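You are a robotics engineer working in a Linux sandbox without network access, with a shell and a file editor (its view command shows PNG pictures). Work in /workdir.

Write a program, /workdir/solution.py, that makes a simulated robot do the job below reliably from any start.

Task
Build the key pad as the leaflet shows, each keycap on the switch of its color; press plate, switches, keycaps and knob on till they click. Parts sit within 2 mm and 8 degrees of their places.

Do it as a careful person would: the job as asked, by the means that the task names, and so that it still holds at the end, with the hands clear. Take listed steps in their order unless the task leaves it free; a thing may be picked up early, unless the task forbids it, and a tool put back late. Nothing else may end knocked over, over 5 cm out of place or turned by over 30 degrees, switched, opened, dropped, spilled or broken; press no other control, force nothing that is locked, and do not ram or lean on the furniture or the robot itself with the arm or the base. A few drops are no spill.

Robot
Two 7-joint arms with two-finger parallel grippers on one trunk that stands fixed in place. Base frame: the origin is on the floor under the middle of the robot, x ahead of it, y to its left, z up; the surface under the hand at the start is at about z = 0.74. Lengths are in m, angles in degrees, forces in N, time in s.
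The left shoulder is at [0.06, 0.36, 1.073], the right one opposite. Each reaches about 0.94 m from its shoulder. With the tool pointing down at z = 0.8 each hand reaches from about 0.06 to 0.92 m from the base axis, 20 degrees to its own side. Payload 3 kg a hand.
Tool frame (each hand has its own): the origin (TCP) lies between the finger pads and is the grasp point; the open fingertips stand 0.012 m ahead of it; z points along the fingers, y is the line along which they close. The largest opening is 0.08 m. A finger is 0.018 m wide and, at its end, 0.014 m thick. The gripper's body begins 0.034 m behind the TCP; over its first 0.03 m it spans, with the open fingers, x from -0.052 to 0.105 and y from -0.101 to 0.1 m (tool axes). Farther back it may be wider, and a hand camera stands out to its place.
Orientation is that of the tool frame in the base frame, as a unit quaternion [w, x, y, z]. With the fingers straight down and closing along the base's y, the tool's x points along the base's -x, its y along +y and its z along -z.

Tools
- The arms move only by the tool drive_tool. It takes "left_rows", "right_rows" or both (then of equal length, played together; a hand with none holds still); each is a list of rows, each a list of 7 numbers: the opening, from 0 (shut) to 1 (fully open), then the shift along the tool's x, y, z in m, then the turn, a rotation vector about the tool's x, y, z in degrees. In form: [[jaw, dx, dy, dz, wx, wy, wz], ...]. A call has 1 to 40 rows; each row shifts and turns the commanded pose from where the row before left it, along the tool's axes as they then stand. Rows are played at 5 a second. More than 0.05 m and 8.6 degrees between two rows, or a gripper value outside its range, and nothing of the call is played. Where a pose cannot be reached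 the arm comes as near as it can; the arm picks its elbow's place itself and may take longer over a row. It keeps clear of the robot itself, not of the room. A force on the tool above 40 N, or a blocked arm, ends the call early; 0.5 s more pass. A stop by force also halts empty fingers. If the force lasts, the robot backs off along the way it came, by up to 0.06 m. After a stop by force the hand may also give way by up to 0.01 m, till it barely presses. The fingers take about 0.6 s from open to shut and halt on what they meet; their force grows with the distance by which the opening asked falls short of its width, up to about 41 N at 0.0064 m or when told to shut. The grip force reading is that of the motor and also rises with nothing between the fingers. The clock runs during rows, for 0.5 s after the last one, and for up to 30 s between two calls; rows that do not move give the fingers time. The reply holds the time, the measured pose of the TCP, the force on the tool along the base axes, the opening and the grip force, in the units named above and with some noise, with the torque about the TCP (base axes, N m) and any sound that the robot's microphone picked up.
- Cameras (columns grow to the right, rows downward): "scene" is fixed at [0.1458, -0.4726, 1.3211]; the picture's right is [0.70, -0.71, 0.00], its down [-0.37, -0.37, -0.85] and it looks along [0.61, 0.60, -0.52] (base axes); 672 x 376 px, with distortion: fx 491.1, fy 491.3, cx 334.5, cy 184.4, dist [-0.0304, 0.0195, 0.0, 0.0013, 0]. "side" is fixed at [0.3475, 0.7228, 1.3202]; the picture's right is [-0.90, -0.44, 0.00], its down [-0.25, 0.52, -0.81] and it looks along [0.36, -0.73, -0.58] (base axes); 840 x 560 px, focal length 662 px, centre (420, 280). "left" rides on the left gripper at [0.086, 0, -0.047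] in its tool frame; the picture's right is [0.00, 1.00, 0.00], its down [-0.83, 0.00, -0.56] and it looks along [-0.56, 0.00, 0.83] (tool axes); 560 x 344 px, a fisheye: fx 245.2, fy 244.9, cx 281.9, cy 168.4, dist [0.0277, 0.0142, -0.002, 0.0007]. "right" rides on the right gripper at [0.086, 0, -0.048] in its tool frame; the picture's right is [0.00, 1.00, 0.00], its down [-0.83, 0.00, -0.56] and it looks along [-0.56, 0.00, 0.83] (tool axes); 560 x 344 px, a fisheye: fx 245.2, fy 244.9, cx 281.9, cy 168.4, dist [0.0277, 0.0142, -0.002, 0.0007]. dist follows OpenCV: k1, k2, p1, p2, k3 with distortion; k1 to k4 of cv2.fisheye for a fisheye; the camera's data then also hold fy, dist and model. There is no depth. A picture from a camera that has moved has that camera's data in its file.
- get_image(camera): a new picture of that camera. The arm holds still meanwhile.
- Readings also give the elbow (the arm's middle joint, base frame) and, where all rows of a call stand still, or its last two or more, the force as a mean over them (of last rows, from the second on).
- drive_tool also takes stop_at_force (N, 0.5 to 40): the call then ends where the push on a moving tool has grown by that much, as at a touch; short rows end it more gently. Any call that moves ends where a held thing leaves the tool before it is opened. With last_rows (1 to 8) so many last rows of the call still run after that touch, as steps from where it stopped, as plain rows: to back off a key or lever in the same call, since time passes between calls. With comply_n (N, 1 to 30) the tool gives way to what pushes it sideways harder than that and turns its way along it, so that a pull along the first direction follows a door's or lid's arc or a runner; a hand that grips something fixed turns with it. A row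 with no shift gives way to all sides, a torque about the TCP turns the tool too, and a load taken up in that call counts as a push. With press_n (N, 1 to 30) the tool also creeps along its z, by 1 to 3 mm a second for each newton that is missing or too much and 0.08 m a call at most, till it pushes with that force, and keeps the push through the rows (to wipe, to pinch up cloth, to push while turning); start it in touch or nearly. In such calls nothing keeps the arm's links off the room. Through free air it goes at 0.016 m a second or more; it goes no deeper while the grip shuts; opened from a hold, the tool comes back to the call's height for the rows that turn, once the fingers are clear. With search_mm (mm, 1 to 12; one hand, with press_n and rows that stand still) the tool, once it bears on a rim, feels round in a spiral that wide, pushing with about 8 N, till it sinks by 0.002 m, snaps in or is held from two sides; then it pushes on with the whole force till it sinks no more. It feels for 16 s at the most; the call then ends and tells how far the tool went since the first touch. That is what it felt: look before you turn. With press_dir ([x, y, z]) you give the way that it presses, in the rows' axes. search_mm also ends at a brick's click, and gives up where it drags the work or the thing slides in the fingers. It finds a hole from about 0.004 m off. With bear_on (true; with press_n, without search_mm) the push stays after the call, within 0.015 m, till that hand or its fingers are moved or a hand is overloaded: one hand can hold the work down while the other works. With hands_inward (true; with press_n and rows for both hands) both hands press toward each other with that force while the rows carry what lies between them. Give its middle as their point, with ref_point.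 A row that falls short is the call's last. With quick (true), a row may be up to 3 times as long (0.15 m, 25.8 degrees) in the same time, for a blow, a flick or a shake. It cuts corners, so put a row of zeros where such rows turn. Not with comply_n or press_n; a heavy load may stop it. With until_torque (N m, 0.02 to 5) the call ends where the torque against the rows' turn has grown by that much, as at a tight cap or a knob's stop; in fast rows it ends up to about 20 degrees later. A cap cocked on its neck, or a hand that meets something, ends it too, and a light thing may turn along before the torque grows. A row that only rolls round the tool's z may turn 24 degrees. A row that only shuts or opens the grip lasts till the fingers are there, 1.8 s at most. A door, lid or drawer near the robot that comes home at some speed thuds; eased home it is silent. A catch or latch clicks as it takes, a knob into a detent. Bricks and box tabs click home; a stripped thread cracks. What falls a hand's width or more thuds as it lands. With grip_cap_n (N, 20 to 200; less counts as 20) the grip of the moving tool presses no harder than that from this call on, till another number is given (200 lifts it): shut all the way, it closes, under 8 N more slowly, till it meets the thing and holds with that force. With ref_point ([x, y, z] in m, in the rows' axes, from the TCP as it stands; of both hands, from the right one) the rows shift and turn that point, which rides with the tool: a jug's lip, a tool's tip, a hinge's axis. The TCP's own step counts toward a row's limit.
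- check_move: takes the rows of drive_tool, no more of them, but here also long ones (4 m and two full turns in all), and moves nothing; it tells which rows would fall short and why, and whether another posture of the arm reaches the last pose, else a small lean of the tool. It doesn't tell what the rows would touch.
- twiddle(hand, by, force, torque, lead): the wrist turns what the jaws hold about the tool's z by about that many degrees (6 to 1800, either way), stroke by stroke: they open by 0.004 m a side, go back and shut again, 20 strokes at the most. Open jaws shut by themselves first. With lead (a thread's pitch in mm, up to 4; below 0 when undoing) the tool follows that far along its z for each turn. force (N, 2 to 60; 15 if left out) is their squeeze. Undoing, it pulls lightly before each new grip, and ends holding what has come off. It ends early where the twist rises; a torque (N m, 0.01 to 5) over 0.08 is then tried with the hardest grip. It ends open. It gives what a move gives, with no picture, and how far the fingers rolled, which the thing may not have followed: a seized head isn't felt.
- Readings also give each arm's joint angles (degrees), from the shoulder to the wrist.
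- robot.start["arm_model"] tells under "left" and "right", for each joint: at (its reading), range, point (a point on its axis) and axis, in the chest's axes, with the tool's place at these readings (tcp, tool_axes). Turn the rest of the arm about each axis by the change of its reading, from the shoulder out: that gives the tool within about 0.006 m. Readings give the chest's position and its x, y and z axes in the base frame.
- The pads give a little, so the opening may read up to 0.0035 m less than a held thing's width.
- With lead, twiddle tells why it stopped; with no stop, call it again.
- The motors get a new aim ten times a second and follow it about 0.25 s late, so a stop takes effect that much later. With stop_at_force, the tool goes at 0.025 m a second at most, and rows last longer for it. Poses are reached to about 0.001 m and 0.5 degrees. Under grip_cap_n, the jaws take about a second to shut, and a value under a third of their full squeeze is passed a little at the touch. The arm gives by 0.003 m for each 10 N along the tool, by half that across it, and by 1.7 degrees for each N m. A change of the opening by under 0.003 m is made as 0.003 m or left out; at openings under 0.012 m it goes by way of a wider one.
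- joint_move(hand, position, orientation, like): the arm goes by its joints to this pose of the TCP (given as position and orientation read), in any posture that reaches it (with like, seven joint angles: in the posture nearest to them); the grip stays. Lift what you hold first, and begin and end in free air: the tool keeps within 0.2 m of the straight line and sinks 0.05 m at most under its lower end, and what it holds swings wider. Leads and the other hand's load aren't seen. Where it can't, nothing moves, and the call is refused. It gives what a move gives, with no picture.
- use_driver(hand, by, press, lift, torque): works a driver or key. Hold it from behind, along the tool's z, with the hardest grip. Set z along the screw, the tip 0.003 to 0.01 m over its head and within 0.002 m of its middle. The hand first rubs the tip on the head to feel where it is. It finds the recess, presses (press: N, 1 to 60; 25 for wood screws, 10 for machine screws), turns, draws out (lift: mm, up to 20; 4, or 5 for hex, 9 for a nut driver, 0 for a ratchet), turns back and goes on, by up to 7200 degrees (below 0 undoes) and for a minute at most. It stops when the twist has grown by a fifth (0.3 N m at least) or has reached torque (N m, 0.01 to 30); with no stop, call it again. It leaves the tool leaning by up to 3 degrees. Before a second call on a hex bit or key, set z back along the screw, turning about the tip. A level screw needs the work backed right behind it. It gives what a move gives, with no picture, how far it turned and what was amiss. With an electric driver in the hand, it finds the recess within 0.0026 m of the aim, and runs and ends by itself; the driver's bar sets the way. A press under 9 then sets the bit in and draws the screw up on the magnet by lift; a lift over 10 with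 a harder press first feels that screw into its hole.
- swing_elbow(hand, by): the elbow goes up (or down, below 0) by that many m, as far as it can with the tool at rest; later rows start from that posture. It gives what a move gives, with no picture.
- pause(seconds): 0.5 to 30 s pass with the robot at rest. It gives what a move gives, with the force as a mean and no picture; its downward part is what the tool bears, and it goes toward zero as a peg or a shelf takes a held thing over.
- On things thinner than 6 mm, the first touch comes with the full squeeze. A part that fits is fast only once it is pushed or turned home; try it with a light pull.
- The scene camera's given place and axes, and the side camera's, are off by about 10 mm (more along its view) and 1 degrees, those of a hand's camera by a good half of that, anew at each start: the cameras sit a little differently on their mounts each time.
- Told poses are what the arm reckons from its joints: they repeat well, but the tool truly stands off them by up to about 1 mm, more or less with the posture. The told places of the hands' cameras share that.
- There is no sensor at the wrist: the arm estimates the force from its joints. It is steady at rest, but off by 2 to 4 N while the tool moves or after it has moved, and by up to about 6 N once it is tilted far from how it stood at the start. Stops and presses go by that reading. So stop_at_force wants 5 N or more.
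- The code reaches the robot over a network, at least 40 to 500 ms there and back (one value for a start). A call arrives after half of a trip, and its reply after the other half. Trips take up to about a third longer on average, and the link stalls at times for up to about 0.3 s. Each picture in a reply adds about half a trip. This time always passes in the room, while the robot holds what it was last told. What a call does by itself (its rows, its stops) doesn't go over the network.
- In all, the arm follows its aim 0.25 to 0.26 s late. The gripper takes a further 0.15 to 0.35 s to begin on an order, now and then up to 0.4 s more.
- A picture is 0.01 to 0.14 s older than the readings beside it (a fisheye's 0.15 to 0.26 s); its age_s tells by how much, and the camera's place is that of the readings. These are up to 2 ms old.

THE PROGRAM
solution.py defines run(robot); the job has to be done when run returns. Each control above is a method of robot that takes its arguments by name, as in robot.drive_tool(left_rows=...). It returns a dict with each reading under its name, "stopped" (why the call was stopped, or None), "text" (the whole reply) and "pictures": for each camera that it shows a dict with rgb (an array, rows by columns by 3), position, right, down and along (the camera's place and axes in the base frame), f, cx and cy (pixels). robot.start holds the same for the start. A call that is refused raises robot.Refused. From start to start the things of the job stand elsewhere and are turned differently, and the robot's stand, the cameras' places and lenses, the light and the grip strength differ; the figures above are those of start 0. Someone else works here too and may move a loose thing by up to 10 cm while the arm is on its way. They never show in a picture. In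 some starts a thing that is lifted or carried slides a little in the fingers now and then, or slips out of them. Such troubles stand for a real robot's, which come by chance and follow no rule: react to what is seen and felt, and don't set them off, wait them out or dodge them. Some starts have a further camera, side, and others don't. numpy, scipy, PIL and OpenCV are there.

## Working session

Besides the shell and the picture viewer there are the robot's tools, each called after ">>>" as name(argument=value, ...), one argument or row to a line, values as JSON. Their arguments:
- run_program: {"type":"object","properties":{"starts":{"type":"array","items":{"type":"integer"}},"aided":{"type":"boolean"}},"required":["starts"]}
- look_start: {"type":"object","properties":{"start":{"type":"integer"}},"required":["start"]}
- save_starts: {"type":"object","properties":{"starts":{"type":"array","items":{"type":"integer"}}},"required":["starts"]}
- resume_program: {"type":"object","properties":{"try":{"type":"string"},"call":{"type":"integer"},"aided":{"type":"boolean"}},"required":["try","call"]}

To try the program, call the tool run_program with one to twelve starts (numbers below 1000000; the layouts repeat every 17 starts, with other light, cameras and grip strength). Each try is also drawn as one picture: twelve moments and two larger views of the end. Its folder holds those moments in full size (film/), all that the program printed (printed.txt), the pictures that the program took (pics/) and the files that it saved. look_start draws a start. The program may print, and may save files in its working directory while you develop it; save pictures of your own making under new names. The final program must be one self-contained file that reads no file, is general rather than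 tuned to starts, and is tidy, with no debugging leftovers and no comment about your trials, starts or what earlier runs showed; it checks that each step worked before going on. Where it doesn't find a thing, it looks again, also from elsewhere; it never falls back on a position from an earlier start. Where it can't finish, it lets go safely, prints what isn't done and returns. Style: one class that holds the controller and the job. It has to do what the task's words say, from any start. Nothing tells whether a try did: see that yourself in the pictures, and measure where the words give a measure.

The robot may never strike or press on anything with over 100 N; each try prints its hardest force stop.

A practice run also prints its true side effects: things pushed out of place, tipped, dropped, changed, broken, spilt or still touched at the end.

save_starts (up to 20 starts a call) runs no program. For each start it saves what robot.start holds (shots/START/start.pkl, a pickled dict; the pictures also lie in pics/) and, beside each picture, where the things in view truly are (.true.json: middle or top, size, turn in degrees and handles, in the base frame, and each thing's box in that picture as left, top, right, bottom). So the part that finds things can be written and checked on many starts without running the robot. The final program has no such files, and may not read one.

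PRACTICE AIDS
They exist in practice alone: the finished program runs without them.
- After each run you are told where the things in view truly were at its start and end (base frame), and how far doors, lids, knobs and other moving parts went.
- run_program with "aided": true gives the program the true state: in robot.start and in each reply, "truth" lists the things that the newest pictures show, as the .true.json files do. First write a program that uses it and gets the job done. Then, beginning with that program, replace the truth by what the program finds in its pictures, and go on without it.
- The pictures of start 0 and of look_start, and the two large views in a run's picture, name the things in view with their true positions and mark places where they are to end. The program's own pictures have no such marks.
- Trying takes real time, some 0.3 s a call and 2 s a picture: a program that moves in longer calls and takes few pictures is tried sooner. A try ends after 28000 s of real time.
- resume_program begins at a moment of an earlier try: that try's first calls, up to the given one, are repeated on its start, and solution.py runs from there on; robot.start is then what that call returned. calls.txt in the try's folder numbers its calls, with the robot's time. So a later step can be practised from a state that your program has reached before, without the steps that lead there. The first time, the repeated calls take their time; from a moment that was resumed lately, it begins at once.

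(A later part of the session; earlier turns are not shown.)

```bash
cd /workdir; cat src/g_grasp.py
```

```text
    # ------------------------------------------------------------------------ planning

    def seat_of(self, part):
        """The pose in which a part has to end."""
        pad = self.things[self.pad]
        height = FITS[part.kind].seat - (FITS["plate"].seat if self.pad == "plate" else 0)
        place = KEYS[self.colours.index(part.colour)] if part.colour else SHAFT * (part.kind == "knob")
        return placed(body(part.kind, place + height * UP, colour=part.colour), pad)

    def roll_for(self, part):
        """How far a keycap has to be rolled for the inner finger to clear the cap across from it."""
        if part.kind != "keycap":
            return 0
        across = KEYS[self.colours.index(part.colour)] * [1, -1, 1]
        capped = any(other.kind == "keycap" and norm((other.p - across)[:2]) < MM for other in self.things[self.pad].load)
        return ROLL * np.sign(across[1]) * capped

    def seat_pose(self, held):
        """The builder's pose at which what it holds is in its seat, or None if it has none."""
        seat, obstacles, poses = self.seat_of(held), self.obstacles(held.name), []
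        hand, seat.R = relative(body("tool", 0 * UP), held), seat.R @ rot("x", self.roll_for(held))
        for swing in {"board": [0], "plate": [0], "knob": range(0, 360, 10)}.get(held.kind, range(0, 360, 90)):
            pose = placed(hand, body("seat", seat.p, seat.R @ rot("z", swing)))
            if abs(pose.R[:, 1] @ seat.R[:, 1]) > 0.99 and self.in_reach(self.builder, pose, obstacles, STRETCH + 0.008):
                poses.append(pose)
        return min(poses, key=lambda pose: abs(posture(self.builder, pose).twist - self.builder.twist.mean()), default=None)

    def can_work_on(self, pad, stretch=STRETCH):
        """Whether the builder can get at all the seats of the pad."""
        obstacles = self.obstacles(self.pad)
        return all(any(self.in_reach(self.builder, placed(body("tool", seat + 34 * MM * UP, R), pad), obstacles, stretch)
                       for R in (rot("x", ROLL * (seat[1] < 0)) @ pointing(swing) for swing in (0, 180)))
                   for seat in [*KEYS, SHAFT])

    def plan_grip(self, name, arms):
        """The best way for one of the arms to take a part, or None. If it is square, the builder can fit the part."""
        part, obstacles, around = self.things[name], self.obstacles(name), self.obstacles(name, "table")
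        best, floor = None, self.things["table"].p[2] + 0.6 * MM * (part.kind in HEART)
        options = [(grip.cost + (20 * (not grip.square) if arm is self.builder else 27), grip, arm)
                   for grip, arm in product(grips_of(part), arms)]
        for least, grip, arm in sorted(options, key=lambda option: option[0]):
            if best and least >= best.cost:
                break
            pose, square = body("tool", grip.p, grip.R), grip.square and arm is self.builder
            if norm(pose.p - arm.length * pose.R[:, 2] - arm.shoulder) > STRETCH + arm.offset + 0.006:
                continue
            for play, toll in ((4 * MM, 0), (2.5 * MM, 1), (1.5 * MM, 3)):
                fingers = finger_boxes(pose, grip.width - 2 * MM, grip.span + 2 * play)
                room = clearance(fingers, around, 2.5 * MM)
                cost = least + toll + (2.5 - room / MM) * 2
                if room < 0.6 * MM or lowest(fingers) < floor or (best and cost >= best.cost):
                    continue
                stand = posture(arm, pose)
                cost += abs(stand.twist - arm.twist.mean()) / 100 + 30 * max(stand.stretch - 0.66, 0)
                cost += 10 * (stand.stretch > STRETCH) + 12 * sum(
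                    norm(bad.p - pose.p) < 4 * MM and abs(bad.R[:, 1] @ pose.R[:, 1]) > 0.97 for bad in self.bad_grips)
                if (not self.in_reach(arm, pose, obstacles, STRETCH + 0.006)
                        or square and not self.seat_pose(relative(part, pose))):
                    break
                if not best or cost < best.cost:
                    best = copy(grip)
                    best.arm, best.pose, best.square, best.cost, best.span = arm, pose, square, cost, grip.span + 2 * play
        return best

    def is_handy(self, part, around):
        """Whether the fingers would get round a small part, or at the long edges of a large one, with room to spare."""
        R = rot("z", yaw_of(part.R))
        if part.kind not in HEART:
            return clearance([(part.p + (side * (29 * part.R[:, 1] + 12 * R[:, 1]) + 15 * UP) * MM, R,
                               np.array([16, 12, 15]) * MM) for side in (-1, 1)], around) > 0
        point = np.r_[heart(part)[:2], lowest(boxes_of(part)) + 4.5 * MM + TIP]
        poses = (body("tool", point, R @ pointing(swing) @ rot("y", lean)) for lean in (0, 15, -15) for swing in range(0, 360, 90))
        return any(clearance(finger_boxes(pose, 0, FITS[part.kind].width + 18 * MM), around, 3 * MM) > 1.5 * MM
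                   and any(self.in_reach(arm, pose, around) for arm in self.arms) for pose in poses)

    def ground(self, place):
        """The point of the table, or of a tray's floor, at a place."""
        point = np.array([*place, self.things["table"].p[2]])
        inside = any((np.abs((point - tray.p) @ tray.R) < np.array(TRAY_SHAPE) / 2 * MM).all()
                     for tray in self.things.values() if tray.kind == "tray")
        return point + 4 * MM * inside * UP

    def plan_drop(self):
        """The pose at which to set down what is held: upright, on a free place where the builder can take it."""
        held, obstacles, around = self.arm.held, self.obstacles(), self.obstacles("table")
        tool, pad, small = self.tool(), self.things[self.pad], held.kind in HEART
        yaw, width, options = yaw_and_lean(tool.R)[0], FITS[held.kind].width, []
        for place in map(self.ground, product(np.arange(0.42, 0.82, 0.012), np.arange(-0.55, 0.55, 0.012))):
            if all(norm((place - arm.shoulder)[:2]) < 0.765 for arm in (self.builder, self.arm)):
                room = next((room for room in (28, 18, 9) if clearance(
                    [box(body("place", place), *slab(*[width / MM / 2 + room] * 2, 2, 30))], around, MM) > 0), None)
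                if room:
                    cost = norm(place - tool.p) + norm(place - pad.p) / 2 - 6 * room * MM
                    options += [(cost + 0.05 * rank, place, lean) for rank, lean in enumerate(rightings(held)[:16:3])]
        for _, place, lean in sorted(options, key=lambda option: option[0])[:1500]:
            for swing in (0, 30, -30, 60, -60, 90, -90, 135, -135, 180):
                pose = body("tool", 0 * UP, pointing(yaw + swing) @ rot("y", lean))
                pose.p = place - placed(held, pose).p
                pose.p[2] += place[2] + 0.5 * MM - lowest(self.front_boxes(pose, 12 * MM))
                facing = yaw + swing if small else yaw_of(placed(held, pose).R)
                again = [body("tool", place + 16 * MM * UP, pointing(facing + angle)) for angle in range(0, 360, 90 if small else 180)]
                if (clearance(self.front_boxes(raised(pose, 6 * MM), 12 * MM), around) > 4 * MM
                        and self.in_reach(self.arm, pose, obstacles, STRETCH - 0.005)
                        and any(self.in_reach(self.builder, grip, obstacles, STRETCH - 0.01) and
                                clearance(finger_boxes(grip, width, width + 16 * MM), around) > 0 for grip in again)):
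                    return pose
        raise RuntimeError("there is no free place to set it down")

    def plan_drag(self, name, suits, arm):
        """Where to put an arm's fingers and which way to go to slide a thing to a place that suits, or None."""
        thing, around, obstacles = self.things[name], self.obstacles(name, "table"), self.obstacles(name)
        small, options = thing.kind in HEART, []
        middle, R, half = boxes_of(thing)[0]
        top = middle + (np.abs(R[2]) @ half - 2 * MM if small else half[2]) * UP
        least = min(clearance(boxes_of(raised(thing, 3 * MM)), around), 0) - 2 * MM
        for angle in range(0, 360, 15):
            way = (rot("z", yaw_of(R)) if small else R) @ rot("z", angle)[:, 0]
            way[2] = max(way[2], 0)
            for distance in np.arange(1, 40) * 4 * MM:
                moved = body(thing.kind, thing.p + way * distance, R)
                if clearance(boxes_of(raised(moved, 3 * MM)), around) < least or way[2] * distance > 12 * MM:
                    break
                if distance > 15 * MM and suits(moved):
                    options.append((distance * self.chance.uniform(1, 2), way, distance))
                    break
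        if not options:
            return None
        spots = [(top, (x, y, 0)) for x in (0, 4, -4, 7, -7) for y in (7, -7, 11, -11)]
        if name == "base":
            spots = [(thing.p + post + 23.5 * MM * UP, (0, 0, 0)) for post in POSTS @ R.T]
        outward, jaw = heading(top - arm.shoulder), PINCH * (name == "base")

        def is_clear(pose, way):
            pose = body("tool", pose.p + way - 3 * MM * small * UP, pose.R)
            return (clearance(finger_boxes(pose, 0, jaw), around, MM) > 0.5 * MM
                    and self.in_reach(arm, pose, obstacles, STRETCH + 0.006))

        leans = [(0, 0), *product((10, 18, 26), (0, 15, -15, 45, -45, 90, -90, 135, -135, 180))]
        for (lean, aside), swing in product(leans, (0, 180, 90, 270, 45, 135, 225, 315)):
            R = pointing(outward + swing, -np.radians(lean) * rot("z", outward + aside)[:, 1])
            poses = [body("tool", spot + R @ offset * MM - TIP * R[:, 2], R) for spot, offset in spots]
            overhangs = [spots[0][0][2] - lowest(finger_boxes(pose, 0, 0)) for pose in poses]
            poses = [raised(pose, overhang) for pose, overhang in zip(poses, overhangs) if overhang < 3.5 * MM or not small]
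            poses = [pose for pose in poses if is_clear(pose, 0)]
            for _, way, distance in sorted(options, key=lambda option: option[0]):
                for pose in sorted(poses, key=lambda pose: -pose.p @ way * (name == "base")):
                    if all(is_clear(pose, way * step) for step in np.linspace(distance, 0, 5, endpoint=False)):
                        return pose, way * distance * [1, 1, 0]
        return None

    # ------------------------------------------------------------------------ handling

    def lower(self, goal):
        """Feels its way down to a pose; gives how far above it the hand has stayed."""
        for _ in range(2):
            before = self.tool().p[2]
            if not self.go(goal, 2 * MM, stop_at_force=7) or before - self.tool().p[2] < 1 * MM:
                break
        return self.tool().p[2] - goal.p[2]

    def pick(self, name, grip, views):
        """Takes a part and lifts it."""
        part = self.things[name]
        hand = relative(grip.pose, part)
        self.arm.jaw = grip.span / OPENING
        self.travel(raised(grip.pose, 32 * MM))
        last = self.look()
        check = copy(part)
        fit([check], [last], (2, 2, 0.3, 0, 0, 1), self.others(name))
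        if check.score < 0.4 and part.kind in HEART:
            raise RuntimeError(f"the {name} is not where it was")
        fit([part], views + [last], (1, 1, 1, 0, 0, 2), self.others(name), (3, 2, 1.5))
        pose = placed(hand, part)
        self.bad_grips.append(pose)
        self.misses += 1
        self.settle(raised(pose, 12 * MM))
        standing = part.kind in HEART and tilt_of(part.R) < 5
        height = lowest(finger_boxes(pose, 0, 0)) - part.p[2]
        deeper = height + 3 * MM if standing else grip.deeper
        touch = self.lower(raised(pose, -deeper)) - deeper
        if touch > 1.5 * MM:
            raise RuntimeError(f"a finger has met something beside the {name}")
        if standing:
            error = (touch + height) * (abs(touch + height) < 2.2 * MM)
            part.p[2] += error
            self.settle(raised(pose, error))
        self.set_jaw(grip.width - SQUEEZE, 6)
        if not self.arm.jaw * OPENING + MM < self.width() < grip.width + 1.5 * MM:
            self.set_jaw(grip.span)
            raise RuntimeError(f"the fingers have not taken hold of the {name}")
        self.bad_grips, self.misses, self.doubted = [], 0, False
        self.arm.held = gripped(self.things.pop(name), self.tool(), grip.middle)
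        self.arm.held.chances, self.arm.held.refused = grip.square * (2 if part.kind in HEART else 3), False
        self.shift(24 * MM * UP, step=6 * MM)
        self.set_jaw(0, 3)
        if self.width() < 0.6 * grip.width:
            self.note_loss()

    def drag(self, name, suits, arm):
        """Slides a part by its top, or the base by a post, to a place that suits; tells whether the arm can."""
        plan = self.plan_drag(name, suits, arm)
        if not plan:
            return False
        pose, way = plan
        self.engage(arm)
        self.arm.jaw = PINCH / OPENING * (name == "base")
        self.travel(raised(pose, 30 * MM), rest=6)
        if name == "base":
            self.lower(pose)
            self.set_jaw(0)
            self.shift(way + MM * UP, step=4 * MM, stop_at_force=15)
            self.set_jaw(PINCH)
        elif self.lower(raised(pose, -8 * MM)) < 1 * MM:
            raise RuntimeError(f"the fingers have missed the {name}")
        elif self.things[name].kind in HEART:
            self.shift(-2 * MM * UP)
            self.shift(way, step=3 * MM)
        else:
            self.shift(way, step=3 * MM, press_n=5, press_dir=(-UP @ pose.R).tolist())
        self.shift(35 * MM * UP, step=7 * MM)
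        self.things[name].p += way
        return True

    def move_base(self, away_from=None):
        """Slides the base to a place where the builder can work on it, well away from a part that lies against it."""
        self.use(self.builder)
        yaw, around = heading(self.things["base"].p - self.arm.shoulder), self.obstacles("base", "table")
        if away_from or self.sight("base", (10, 0, 120), yaw) and not self.can_work_on(self.things["base"]):
            if not self.drag("base", lambda base: self.can_work_on(base, STRETCH - 0.01) and (
                    clearance(boxes_of(base), stack(boxes_of(away_from)), 0.1) > 50 * MM if away_from
                    else clearance(boxes_of(base), around) > 10 * MM), self.builder):
                raise RuntimeError("there is no better place for the base")
            self.locate("base", yaw)

    def make_room(self, name):
        """Frees a part that the fingers can't get at: by taking a neighbour away, or by sliding it or the base."""
        part, around = self.things[name], self.obstacles(name, "table")

        def distance(thing):
            return min(norm((thing.p - arm.shoulder)[:2]) for arm in self.arms)

        aims = [lambda moved: self.is_handy(moved, around)]
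        aims += [lambda moved: distance(moved) < distance(part) - 0.012] * (part.kind in HEART)
        near = [other for other in self.things.values() if other.kind in HEART and other.name != name
                and norm(other.p - part.p) < 0.06 and self.plan_grip(other.name, self.arms)]
        if near and name == self.todo[0]:
            self.take(min(near, key=lambda other: norm(other.p - part.p)).name)
        elif not any(self.drag(name, aim, arm) for aim, arm in product(aims, sorted(self.arms, key=lambda arm: arm is not self.arm))):
            if self.pad != "base":
                raise RuntimeError(f"there is no way to take hold of the {name}")
            self.move_base(part)

    def take(self, name):
        """Looks at a part and picks it up; if there is no room for the fingers, it makes room."""
        part, planned = self.things[name], self.plan_grip(name, self.arms)
        self.engage(planned.arm if planned else min(self.arms, key=lambda arm: norm(arm.shoulder - part.p)))
        yaw = yaw_and_lean(planned.pose.R)[0] if planned else heading(part.p - self.arm.shoulder)
        self.arm.jaw = 0.45 if part.kind in HEART else 1.0
        views = self.inspect(name, yaw) if part.kind in HEART else self.locate(name, yaw)
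        if not views:
            return self.hunt(name)
        if (name == self.todo[0] and part.kind != "switch" and self.arm is self.builder and not self.doubted
                and self.is_seated(name, views)):
            return self.finish(name)
        grip, best = self.plan_grip(name, [self.arm]), self.plan_grip(name, self.arms)
        if self.misses > 2 or not planned and not best:
            self.misses = 0
            self.make_room(name)
        elif grip and (grip.square or grip.cost < best.cost + 8):
            self.pick(name, grip, views)

    def release(self, play=5 * MM):
        """Opens the fingers a little and draws them up; the part stays."""
        part, self.arm.held = placed(self.arm.held, self.tool()), None
        self.set_jaw(self.width() + play, 4)
        self.shift(28 * MM * UP, step=7 * MM)
        return part

    def set_down(self):
        pose = self.plan_drop()
        self.travel(raised(pose, 10 * MM))
        self.lower(pose)
        part = self.release(11 * MM)
        self.things[part.name] = part

    def push(self, seated):
        """Presses straight down toward a pose until there is a click, then eases off; tells whether it came."""
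        self.play([], 2)
        start, idle, clicks, total = self.tool().p, self.force(), self.clicks, np.zeros(3)
        while self.clicks == clicks and total[2] > -0.045:
            height = self.tool().p[2] - seated.p[2]
            if height < -4 * MM or height > 6 * MM and norm(self.force() - idle) > 18:
                break
            step = np.r_[np.round((self.force() - idle)[:2] / 4), -2 if norm(self.force()) < 33 else -1] * MM
            total += step
            if self.shift(step):
                return self.clicks > clicks
        self.shift(self.tool().p - start - total, step=4 * MM)
        return self.clicks > clicks

    def press(self, part):
        """Presses a part home with the shut fingertips on its top; tells whether it has clicked."""
        seat, top = self.seat_of(part), BULK[part.kind][0][1][2] * MM
        swings = (pointing(yaw_of(seat.R) + swing) for swing in (0, 180))
        pose = min((body("tool", seat.p + (top + TIP) * UP, R) for R in swings), key=lambda pose: norm(
            turn_of(pose.R.T @ self.tool().R)))
        self.arm.jaw = 0
        self.travel(raised(pose, 20 * MM), rest=6)
        self.settle(raised(pose, (4 + 10 * (part.kind == "knob")) * MM))
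        self.lower(raised(pose, 1 * MM))
        clicked = self.push(pose)
        self.shift(28 * MM * UP, step=7 * MM)
        return clicked

    def feel_in(self, pose, clear, caught):
        """Lowers the held part into its seat, rubbing it lightly round on a rim; tells whether it has sunk in."""
        clicks, depth, small = self.clicks, pose.p[2] + caught - 3 * MM, self.arm.held.kind in HEART
        self.settle(raised(pose, clear))
        for radius in (1, 1, 2, 2, 1, 0):
            stopped = self.shift((depth - self.tool().p[2]) * UP, step=(1 + small) * MM, stop_at_force=5 + 2 * small)
            tool = self.tool()
            ease = 0 if stopped else round(tool.p[2] - depth, 3)
            sunk = self.clicks > clicks or tool.p[2] - pose.p[2] < caught
            if sunk or not radius:
                break
            circle = [(0, 0), *np.round(ring(0 * UP, radius * 1.1, 0, 8 * radius)[0][:, :2], 3), (radius * MM, 0), (0, 0)]
            self.play([body("tool", tool.p + [x, y, ease - MM], tool.R) for x, y in circle], 1)
        if ease:
            self.shift(ease * UP)
        return sunk

    def feel_stem(self, pose):
        """How high over its seat the held keycap is when it rests on the stem, beside its socket."""
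        beside = body("tool", pose.p + 4.5 * MM * self.things[self.pad].R[:, 0], pose.R)
        self.settle(raised(beside, 10 * MM))
        height = self.lower(beside)
        self.shift(5 * MM * UP)
        return height

    def check_hold(self, view):
        """Measures how the part lies in the fingers, as it may have slid."""
        held, view = self.arm.held, Record(**{**vars(view), "blocks": blinds(view.tool, self.width())})
        tries = [placed(body(held.kind, held.p + [x * MM, 0, 0], held.R, held.colour), view.tool)
                 for x in (0, -3, 3, -6, 6, -9, 9, -12, 12)]
        for part in tries:
            fit([part], [view], (1.5, 1.5, 1.5, 4, 4, 2), (), (8, 5, 3, 2, 1.5))
        part = max(tries, key=lambda part: part.score)
        seen = relative(part, view.tool)
        if held.kind not in HEART:
            if part.score < 0.7:
                raise RuntimeError(f"it is not plain to see how the {held.name} is held")
            held.p, held.R = seen.p, seen.R
        return seen, part.score

    def aim(self):
        pose = self.seat_pose(self.arm.held)
        if not pose:
            raise RuntimeError(f"the seat of the {self.arm.held.name} is out of reach")
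        return pose

    def line_up(self):
        """Brings the held part over its seat and looks at both; gives the hand's pose with the part seated."""
        for again in range(3):
            pose, views = self.aim(), []
            if self.pad == "base" or again:
                side = np.sign((pose.p - self.tool().p) @ pose.R[:, 1]) * (-1) ** again
                views = [self.sight(self.pad, (10, 100 * side, 65), yaw_and_lean(pose.R)[0])]
            self.travel(raised(self.aim(), 35 * MM))
            views.append(self.look())
            self.check_hold(views[-1])
            if self.track(self.pad, views):
                return self.aim()
        raise RuntimeError("the pad is not where it was")

    def is_seated(self, name, views):
        """Whether the views show that a part lies in its seat, pressed home or not."""
        part, small = self.things[name], self.things[name].kind in HEART
        if norm(part.p - self.seat_of(part).p) > 15 * MM or small and not self.track(self.pad, views):
            return False
        off = relative(part, self.seat_of(part))
        if not small:
            return off.p[2] < FITS[name].caught and tilt_of(part.R) < 1.1 and abs(yaw_of(off.R)) < 8
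        return (norm(off.p[:2]) < 2 * MM and off.p[2] < FITS[part.kind].caught + 0.8 * MM and tilt_of(off.R) < 12
                and (name == "knob" or abs(wrap(yaw_of(off.R), 90)) < 8))

    def note_fitted(self, name):
        """From now on a part belongs to the pad."""
        seat, pad = self.seat_of(self.things.pop(name)), self.things[self.pad]
        if name == "plate":
            seat.load = [relative(part, seat) for part in with_load(self.things.pop("base"))]
            self.things[name], self.pad = seat, name
        else:
            pad.load = pad.load + [relative(seat, pad)]
        self.todo.remove(name)

    def finish(self, name):
        """Presses home a part that lies in its seat. The board only lies on the posts."""
        part, pad = self.things[name], self.things[self.pad]
        if part.kind not in HEART:
            pad.p, pad.R = np.r_[part.p[:2], pad.p[2]], rot("z", yaw_of(part.R))
        if name != "board" and not self.press(part):
            raise RuntimeError(f"the {name} doesn't click in")
        self.note_fitted(name)

    def insert(self):
        """Puts the held part into its seat. If it doesn't click in from the fingers, it is left lying there."""
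        held, sizes, clicks = self.arm.held, FITS[self.arm.held.kind], self.clicks
        held.chances -= 1
        pose, rolled = self.line_up(), self.roll_for(held)
        if rolled:
            height = self.feel_stem(pose)
            sunk = self.feel_in(pose, height + 3 * MM, height - 1.5 * MM)
        else:
            sunk = self.feel_in(pose, sizes.clear, sizes.caught)
            if held.kind in HEART and self.clicks == clicks:
                sunk = self.push(pose) or held.kind != "switch" and self.tool().p[2] - pose.p[2] < sizes.caught
        if not sunk:
            held.refused = True
            raise RuntimeError(f"the {held.name} doesn't go in")
        self.things[held.name] = self.release(3.4 * MM if held.colour else 6 * MM)
        if self.clicks > clicks:
            self.note_fitted(held.name)
        elif rolled:
            self.things[held.name].R = self.seat_of(held).R
```

```bash
cd /workdir; cat src/h_job.py src/z_run.py src/e_move.py src/d_space.py
```

```text
    # ------------------------------------------------------------------------ the job

    def prepare(self):
        """The builder gets to know its camera, the large parts with their tray, and the table's height."""
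        views, name = self.calibrate("plate"), self.arm.name + " tray"
        trays = [body("tray", self.things[name].p, self.things[name].R @ rot("z", swing)) for swing in (0, 90)]
        for tray in trays:
            fit([tray], views, (15, 15, 3, 0.3, 0.3, 4), self.others(name), (24, 16, 12, 8, 5, 3, 2))
        self.things[name] = max(trays, key=lambda tray: tray.score)
        self.things[name].load = [body("ribs", 0 * UP)]
        self.locate("base", heading(self.things["base"].p - self.arm.shoulder))
        self.arm.level = self.things["table"].p[2] = self.things["base"].p[2]

    def orient(self):
        """The base is the same both ways round: the way that suits the arm better is taken."""
        base, costs = self.things["base"], []
        for _ in range(2):
            base.R = base.R @ rot("z", 180)
            grips = [self.plan_grip(name, self.arms) for name in ("board", "plate")]
            costs.append((sum(grip.cost if grip else 100 for grip in grips) + 60 * (not self.can_work_on(base)), base.R))
        base.R = min(costs, key=lambda cost: cost[0])[1]

    def redo_board(self):
        """The board has to be put on anew: if the plate won't go on, it may have been pushed out of its seat."""
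        base = self.things["base"]
        self.things["board"], base.load = with_load(base)[1], []
        self.todo.insert(0, "board")
        self.doubted = True

    def advance(self, name):
        """Makes the next step toward fitting a part: finding, taking, moving or righting it, putting it in."""
        held = self.arm.held
        if held and held.name == name and held.chances:
            self.insert()
        elif held:
            self.set_down()
            if held.name == "plate" and held.refused:
                self.redo_board()
        elif self.pad == "base" and not self.can_work_on(self.things["base"], STRETCH + 0.006):
            self.move_base()
        elif name in self.things:
            self.take(name)
        else:
            self.hunt(name)

    def recover(self):
        """Draws the hand up if it is near something."""
        if not self.is_free(self.tool(), self.obstacles(), 1):
            self.shift(25 * MM * UP, step=6 * MM)

    def attempt(self, step, *details):
        """Makes a step; tells whether it went well."""
        try:
            step(*details)
            return True
        except (RuntimeError, self.robot.Refused) as trouble:
            print(f"Trouble: {trouble}.")
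            if step != self.recover:
                self.attempt(self.recover)
            return False

    def build(self):
        """Follows the leaflet's steps for as long as they succeed."""
        self.attempt(self.survey)
        for step in (self.prepare, self.read_leaflet):
            if not any(self.attempt(step) for _ in range(3)):
                return
        self.orient()
        self.todo = ["board", "plate"] + [f"{colour} {kind}" for kind in TAPERS for colour in self.colours] + ["knob"]
        while self.todo and self.spent[self.todo[0]] < PATIENCE:
            self.spent[self.todo[0]] += 1
            self.attempt(self.advance, self.todo[0])

    def leave(self):
        """Sets down what is still held, clears the hand away and says how the job stands."""
        if self.arm.held:
            self.attempt(self.set_down)
        self.attempt(self.park)
        print("Not done: " + ", ".join(self.todo) + "." if self.todo else "The key pad is built.")


def run(robot):
    builder = KeyPadBuilder(robot)
    builder.build()
    builder.leave()


# ---------------------------------------------------------------------------- the robot and its job

class KeyPadBuilder:
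    """Controls the robot and builds the key pad. A step that goes wrong raises RuntimeError."""

    def __init__(self, robot):
        self.robot = robot
        self.readings = dict(robot.start)
        self.arms = [describe_arm(name, robot.start) for name in ("left", "right")]
        self.arm = self.builder = self.arms[0]
        self.things = {"table": body("table", TABLE * UP)}
        self.pad = "base"
        self.colours = []
        self.todo = ["the whole pad"]
        self.bad_grips, self.misses, self.doubted = [], 0, False
        self.clicks, self.spent = 0, Counter()
        self.chance = np.random.default_rng(0)

    # ------------------------------------------------------------------------ moving

    def tool(self):
        w, x, y, z = self.readings[self.arm.name + "_orientation"]
        return body("tool", self.readings[self.arm.name + "_position"], Rotation.from_quat([x, y, z, w]).as_matrix())

    def width(self):
        return self.readings[self.arm.name + "_gripper_width"]

    def force(self):
        name = self.arm.name
        return np.array(self.readings.get(name + "_mean force", self.readings[name + "_ft_force"]))

    def call(self, control, **arguments):
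        """Uses one of the robot's controls and counts the clicks that were heard."""
        reply = getattr(self.robot, control)(**arguments)
        self.clicks += sum(line.startswith("heard") and ("snap" in line or "click" in line)
                           for line in reply["text"].splitlines())
        return reply

    def play(self, poses, rest, **options):
        """Drives the hand through the poses, then rests for some rows; tells whether a force stopped it."""
        rows, last = [], self.tool()
        for pose in poses + [poses[-1] if poses else last] * rest:
            step = relative(pose, last)
            rows.append([self.arm.jaw, *step.p.tolist(), *np.degrees(turn_of(step.R)).tolist()])
            last = pose
        for first in range(0, len(rows), 40):
            self.readings = self.call("drive_tool", **{self.arm.name + "_rows": rows[first:first + 40]}, **options)
            stopped = self.readings["stopped"]
            if stopped and "left the tool" in stopped:
                self.note_loss()
            if stopped:
                return True
        return False

    def note_loss(self):
        """The held part has left the fingers: it is to be looked for under them."""
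        if self.arm.held:
            part = placed(self.arm.held, self.tool())
            self.things[part.name] = body(part.kind, [*part.p[:2], TABLE + 3 * MM], rot("z", yaw_of(part.R)), part.colour)
            self.arm.held = None
            raise RuntimeError(f"the {part.name} has slipped out of the fingers")

    def go(self, goal, step=10 * MM, rest=2, **options):
        """A short straight move. It is made in whole millimetres, as the arm rounds its aim to them."""
        start = self.tool()
        R = goal.R if norm(turn_of(start.R.T @ goal.R)) > 0.007 else start.R
        end = body("tool", start.p + np.round(goal.p - start.p, 3), R)
        return self.play(between(self.arm, start, end, step, 6), rest, **options)

    def shift(self, way, **options):
        tool = self.tool()
        return self.go(body("tool", tool.p + way, tool.R), **options)

    def settle(self, goal):
        """Comes as near to a pose as the arm can aim."""
        for _ in range(6):
            if self.go(goal, 5 * MM):
                raise RuntimeError("the hand has met something on its way")
            if np.abs(self.tool().p - goal.p).max() < 0.6 * MM:
                return

    def set_jaw(self, opening, rest=5):
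        self.arm.jaw = float(np.clip(opening / OPENING, 0, 1))
        self.play([], rest)

    def obstacles(self, *but):
        return stack(boxes_of(*(part for name, thing in self.things.items() if name not in but
                                for part in with_load(thing))))

    def in_reach(self, arm, pose, obstacles, stretch=STRETCH):
        """Whether an arm can take a pose, with its links and the gripper's body clear of everything."""
        stand = posture(arm, pose)
        return (stand.stretch < stretch and arm.twist[0] + 8 < stand.twist < arm.twist[1] - 8
                and clearance([box(pose, *corners) for corners in HAND_BULK] + stand.links, obstacles, 5 * MM) > 4 * MM)

    def held_boxes(self, pose):
        return boxes_of(placed(self.arm.held, pose)) if self.arm.held else []

    def front_boxes(self, pose, play):
        """The room that the fingers take if they open by some play, with what they hold."""
        return finger_boxes(pose, self.width(), self.width() + play) + self.held_boxes(pose)

    def is_free(self, pose, obstacles, stretch=STRETCH):
        """Whether the hand can pass a pose, with room to spare for its fingers and what they hold."""
        boxes = self.front_boxes(pose, max(self.arm.jaw * OPENING - self.width(), 0))
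        return (lowest(boxes) > TABLE + 25 * MM and clearance(boxes, obstacles, 8 * MM) > 7 * MM
                and self.in_reach(self.arm, pose, obstacles, stretch))

    def raise_elbow(self):
        """The elbow strays as the hand turns: this brings it back up, clear of the leaflet."""
        if norm(self.readings[self.arm.name + "_elbow"] - posture(self.arm, self.tool()).elbow) > 40 * MM:
            self.readings = self.call("swing_elbow", hand=self.arm.name, by=0.3)

    def travel(self, goal, rest=4):
        """Goes up as far as is needed, across, and down to a pose."""
        arm, start, obstacles = self.arm, self.tool(), self.obstacles()
        turning = abs(posture(arm, goal).twist - posture(arm, start).twist) > 45
        for level in np.arange(min(start.p[2], goal.p[2]), PARK[2] + 0.05, 8 * MM):
            a, b = (body("tool", [*pose.p[:2], max(pose.p[2], level)], pose.R) for pose in (start, goal))
            if all(self.is_free(pose, obstacles, STRETCH + 0.012) for pose in between(arm, a, b, 10 * MM, 6)[::-1]):
                break
        else:
            raise RuntimeError("there is no free way for the hand")
        stops = [start, raised(a, 0.03 * turning), raised(b, 0.03 * turning), goal]
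        legs = [between(arm, first, last, 0.015 if arm.held else 0.035, 7.5) + [last]
                if norm(last.p - first.p) > 1e-4 or first is stops[1] else [] for first, last in zip(stops, stops[1:])]
        for poses, rows in ((legs[0] + legs[1], 1), (legs[2], rest - 1)) if turning else ((sum(legs, []), rest - 1),):
            if self.play(poses, rows):
                raise RuntimeError("the hand has met something on its way")
            if rows == 1:
                self.raise_elbow()
        miss = relative(self.tool(), goal)
        if norm(miss.p) > 6 * MM or norm(turn_of(miss.R)) > 0.05:
            raise RuntimeError("the hand has not reached its aim")

    def park(self):
        self.travel(body("tool", PARK * [1, self.arm.side, 1], TOOL_DOWN), rest=2)

    def use(self, arm):
        """Lets one arm work; the other one makes room."""
        if arm is not self.arm:
            self.park()
            self.arm = arm
            self.things["table"].p[2] = arm.level or TABLE


# ---------------------------------------------------------------------------- room to move

# In mm: the gripper's body, its camera, the flange and the last link; the forearm with its bulge; the upper arm.
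HAND_BULK = [((-52, -101, -110), (33, 101, -34)), ((33, -20, -100), (106, 20, -34)),
             slab(50, 90, -150, -105), slab(50, 50, -270, -150)]
FOREARM_BULK = [((-390, -60, -62), (50, 60, 62)), ((-220, -130, -55), (50, 0, 55))]
UPPER_ARM_BULK = ((0, -110, -68), (380, 110, 68))


def finger_boxes(tool, narrow, wide):
    """The room that the fingers take between two openings."""
    a, b = narrow / 2 / MM, wide / 2 / MM
    return [box(tool, (-w, s * (a + inner), z0), (w, s * (b + outer), z1)) for s in (-1, 1)
            for w, inner, outer, z0, z1 in ((9, 0, 14, -8, TIP / MM), (11, 4, 30, -40, -6))]


def clearance(boxes, obstacles, far=30 * MM):
    """The least gap between some boxes and a stack of others, below 0 where they overlap."""
    (pa, Ra, ha), (pb, Rb, hb) = stack(boxes), obstacles
    outside = np.abs(np.einsum("nmi,mij->nmj", pa[:, None] - pb, Rb)) - hb
    i, j = np.nonzero(norm(np.maximum(outside, 0)) - norm(ha)[:, None] < far)
    if not len(i):
        return far
    a, b = Ra[i].transpose(0, 2, 1), Rb[j].transpose(0, 2, 1)
    axes = np.concatenate([a, b, np.cross(a[:, :, None], b[:, None]).reshape(-1, 9, 3)], 1)
    size = norm(axes)
    apart = (np.abs(axes @ (pa[i] - pb[j])[..., None]) - np.abs(axes @ Ra[i]) @ ha[i][..., None]
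             - np.abs(axes @ Rb[j]) @ hb[j][..., None])[..., 0]
    return min(far, np.where(size > 0.02, apart / np.maximum(size, 0.02), -1).max(1).min())


def pointing(yaw, lean=(0, 0, 0)):
    """The tool's axes: down, turned by yaw (at 0 its camera is toward the robot), then leant."""
    return turn(lean) @ rot("z", yaw) @ TOOL_DOWN


def yaw_and_lean(R):
    axis = np.cross(-UP, R[:, 2])
    lean = unit(axis) * np.arctan2(norm(axis), -R[2, 2])
    return yaw_of(turn(-lean) @ R @ TOOL_DOWN), lean


def describe_arm(name, start):
    """An arm's measures, and the place of its camera in the tool's frame."""
    model = start["arm_model"][name]
    points = np.array(model["point"])
    chest = np.array(start["chest position"])
    back = (points[4] - model["tcp"]) @ np.array(model["tool_axes"][2])
    twist = np.sort(np.array(model["range"][6]) * -np.sign(np.dot(model["axis"][6], model["tool_axes"][2])))
    return Record(name=name, shoulder=chest + points[1], upper=norm(points[3] - points[1]),
                  fore=norm(points[4] - points[3]), length=-back, twist=twist,
                  offset=np.sqrt(norm(points[4] - model["tcp"]) ** 2 - back ** 2),
                  side=np.sign(points[1][1]), mount=np.zeros(6), level=None, jaw=1.0, held=None, view=None)


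def posture(arm, tool):
    """How the arm stands, elbow up, at a pose of the tool: stretch, twist of the last joint, links."""
    z = tool.R[:, 2]
    flange = tool.p - arm.length * z
    forearm = unit(flange - arm.shoulder)
    for _ in range(3):
        pivot = unit(np.cross(forearm, z))
        wrist = flange - arm.offset * np.cross(z, pivot)
        stretch = norm(wrist - arm.shoulder)
        line = (wrist - arm.shoulder) / stretch
        along = (stretch ** 2 + arm.upper ** 2 - arm.fore ** 2) / (2 * stretch)
        elbow = arm.shoulder + line * along + unit(UP - line * line[2]) * np.sqrt(max(arm.upper ** 2 - along ** 2, 0))
        forearm = unit(unit(wrist - elbow) - 0.2 * UP)
    middle = arm.twist.mean()
    twist = middle + wrap(-np.degrees(np.arctan2(*(pivot @ tool.R)[:2])) - middle)
    upper = unit(elbow - arm.shoulder)
    outward = unit(np.cross(UP, upper))
    links = [box(body("link", wrist, np.array([forearm, pivot * arm.side, np.cross(forearm, pivot)]).T), *corners)
             for corners in FOREARM_BULK]
    links.append(box(body("link", arm.shoulder, np.array([upper, outward, np.cross(upper, outward)]).T), *UPPER_ARM_BULK))
    return Record(stretch=stretch, twist=twist, links=links, wrist=wrist, elbow=elbow)


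def between(arm, a, b, shift, angle):
    """Poses from one to another in bounded steps, turning the way that the last joint allows."""
    (yaw_a, lean_a), (yaw_b, lean_b) = yaw_and_lean(a.R), yaw_and_lean(b.R)
    twist = posture(arm, b).twist - posture(arm, a).twist
    swing = twist + wrap(yaw_b - yaw_a - twist)
    count = int(max(norm(b.p - a.p) / shift, np.hypot(swing, np.degrees(norm(lean_b - lean_a))) / angle)) + 1
    return [body("tool", a.p + s * (b.p - a.p), pointing(yaw_a + s * swing, lean_a + s * (lean_b - lean_a)))
            for s in np.arange(1, count + 1) / count]


def lowest(boxes):
    middles, R, half = stack(boxes)
    return (middles[:, 2] - (np.abs(R[:, 2]) * half).sum(1)).min()


def rightings(held):
    """The leans of the tool about its closing line, those first at which what it holds is most upright."""
    return sorted(range(LEANS[0], LEANS[1] + 1, 2), key=lambda lean: tilt_of(TOOL_DOWN @ rot("y", lean) @ held.R))


def grips_of(part):
    """The ways to take a part, with their costs. With a square grip it can be put into its seat."""
    sizes, large, upright = FITS[part.kind], part.kind not in HEART, tilt_of(part.R) < 25
    swings = range(0, 360, 180 if large else 15 if part.kind == "knob" else 90)
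    shifts = (0, 12, -12, 25, -25, 38, -38) if large else (0, 2, -2, 4, -4, 7, -7)
    skews = (0, 6, -6, 12, -12, 18, -18) if large and upright else (0, 18, -18, 35, -35) if part.kind in TAPERS else (0,)
    loose = sizes.depths[1:] if large else sizes.depths if upright else np.array([2.5, 1, -0.6]) * MM
    if upright and part.kind == "switch":
        loose = [3.3 * MM, *loose]
    grips = []
    for swing, skew, lean in product(swings, skews, (0, -8, 8, -15, 15, 22, 26, 30, 36, *LEANS)):
        R = part.R @ rot("z", swing) @ TOOL_DOWN
        slant = 0 if upright else np.degrees(np.arcsin(abs(R[2, 1])))
        if slant > (8 if part.kind == "knob" else 46):
            continue
        R = (R if upright else pointing(heading(R[:, 1]) - 90)) @ rot("x" if large else "z", skew) @ rot("y", lean)
        up = part.R[:, 2] @ R
        pitch = np.degrees(np.arctan2(up[0], -up[2]))
        cost = (abs(skew) + slant) / 4 + (abs(lean) / 12 if upright else max(pitch - LEANS[1], LEANS[0] - pitch, 0) / 2)
        width = sizes.width * (1 if part.kind == "knob" else np.abs(R[:, 1] @ part.R) @ [1, 1, 0.8 * (not large)])
        ahead, aside, tips = R[:, 2], (part.R if large else R)[:, 0], part.p + part.R[:, 2] * sizes.waist
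        if large:
            tips = tips + ahead * abs(ahead @ part.R[:, 1]) * sizes.width / 2
        elif upright:
            # Leaning fingers grip with their lowest corner, so that has to come toward the part's middle.
            ahead, aside, slope = -part.R[:, 2], np.cross(R[:, 1], -part.R[:, 2]), R[:, 2] - up[2] * part.R[:, 2]
            tips = tips + 9 * MM * (slope - norm(slope) * ahead)
        exact = sizes.depths if upright and lean == skew == 0 else []
        for (rank, depth), shift in product([*enumerate(exact), *enumerate(loose, len(exact))], shifts):
            grips.append(Record(p=tips + ahead * depth + aside * shift * MM - TIP * R[:, 2], R=R, span=width,
                                width=min(sizes.width, width), middle=sizes.waist * UP,
                                deeper=large * (sizes.depths[0] - depth), square=rank < len(exact) and abs(shift) != 7,
                                cost=cost + rank * (1 + abs(lean) / 8) + abs(shift) / (15 if large else 2)))
    for swing, lean in product(range(0, 360, 90), (0, -15, 15) if part.kind == "board" else ()):
        R, middle = part.R @ rot("z", swing) @ TOOL_DOWN @ rot("y", lean), SHAFT + 4 * MM * UP
        grips.append(Record(p=part.p + part.R @ middle + R[:, 2] * ((2 - abs(lean) / 7) * MM - TIP), R=R, width=14 * MM,
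                            span=14 * MM, middle=middle, deeper=0, square=False, cost=abs(lean) / 5))
    return grips


def gripped(part, tool, middle):
    """A part in the tool's frame, once the fingers have centred a point of it and turned its sides their way."""
    held = relative(part, tool)
    centred = (held.p + held.R @ middle) * [1, 0, 1]
    if part.kind != "knob":
        side = max((sign * axis for axis in held.R.T[:2] for sign in (1, -1)), key=lambda axis: axis[1])
        held.R = turn(unit(np.cross(side, [0, 1, 0])) * np.arccos(min(side[1], 1))) @ held.R
    held.p = centred - held.R @ middle
    return held
```

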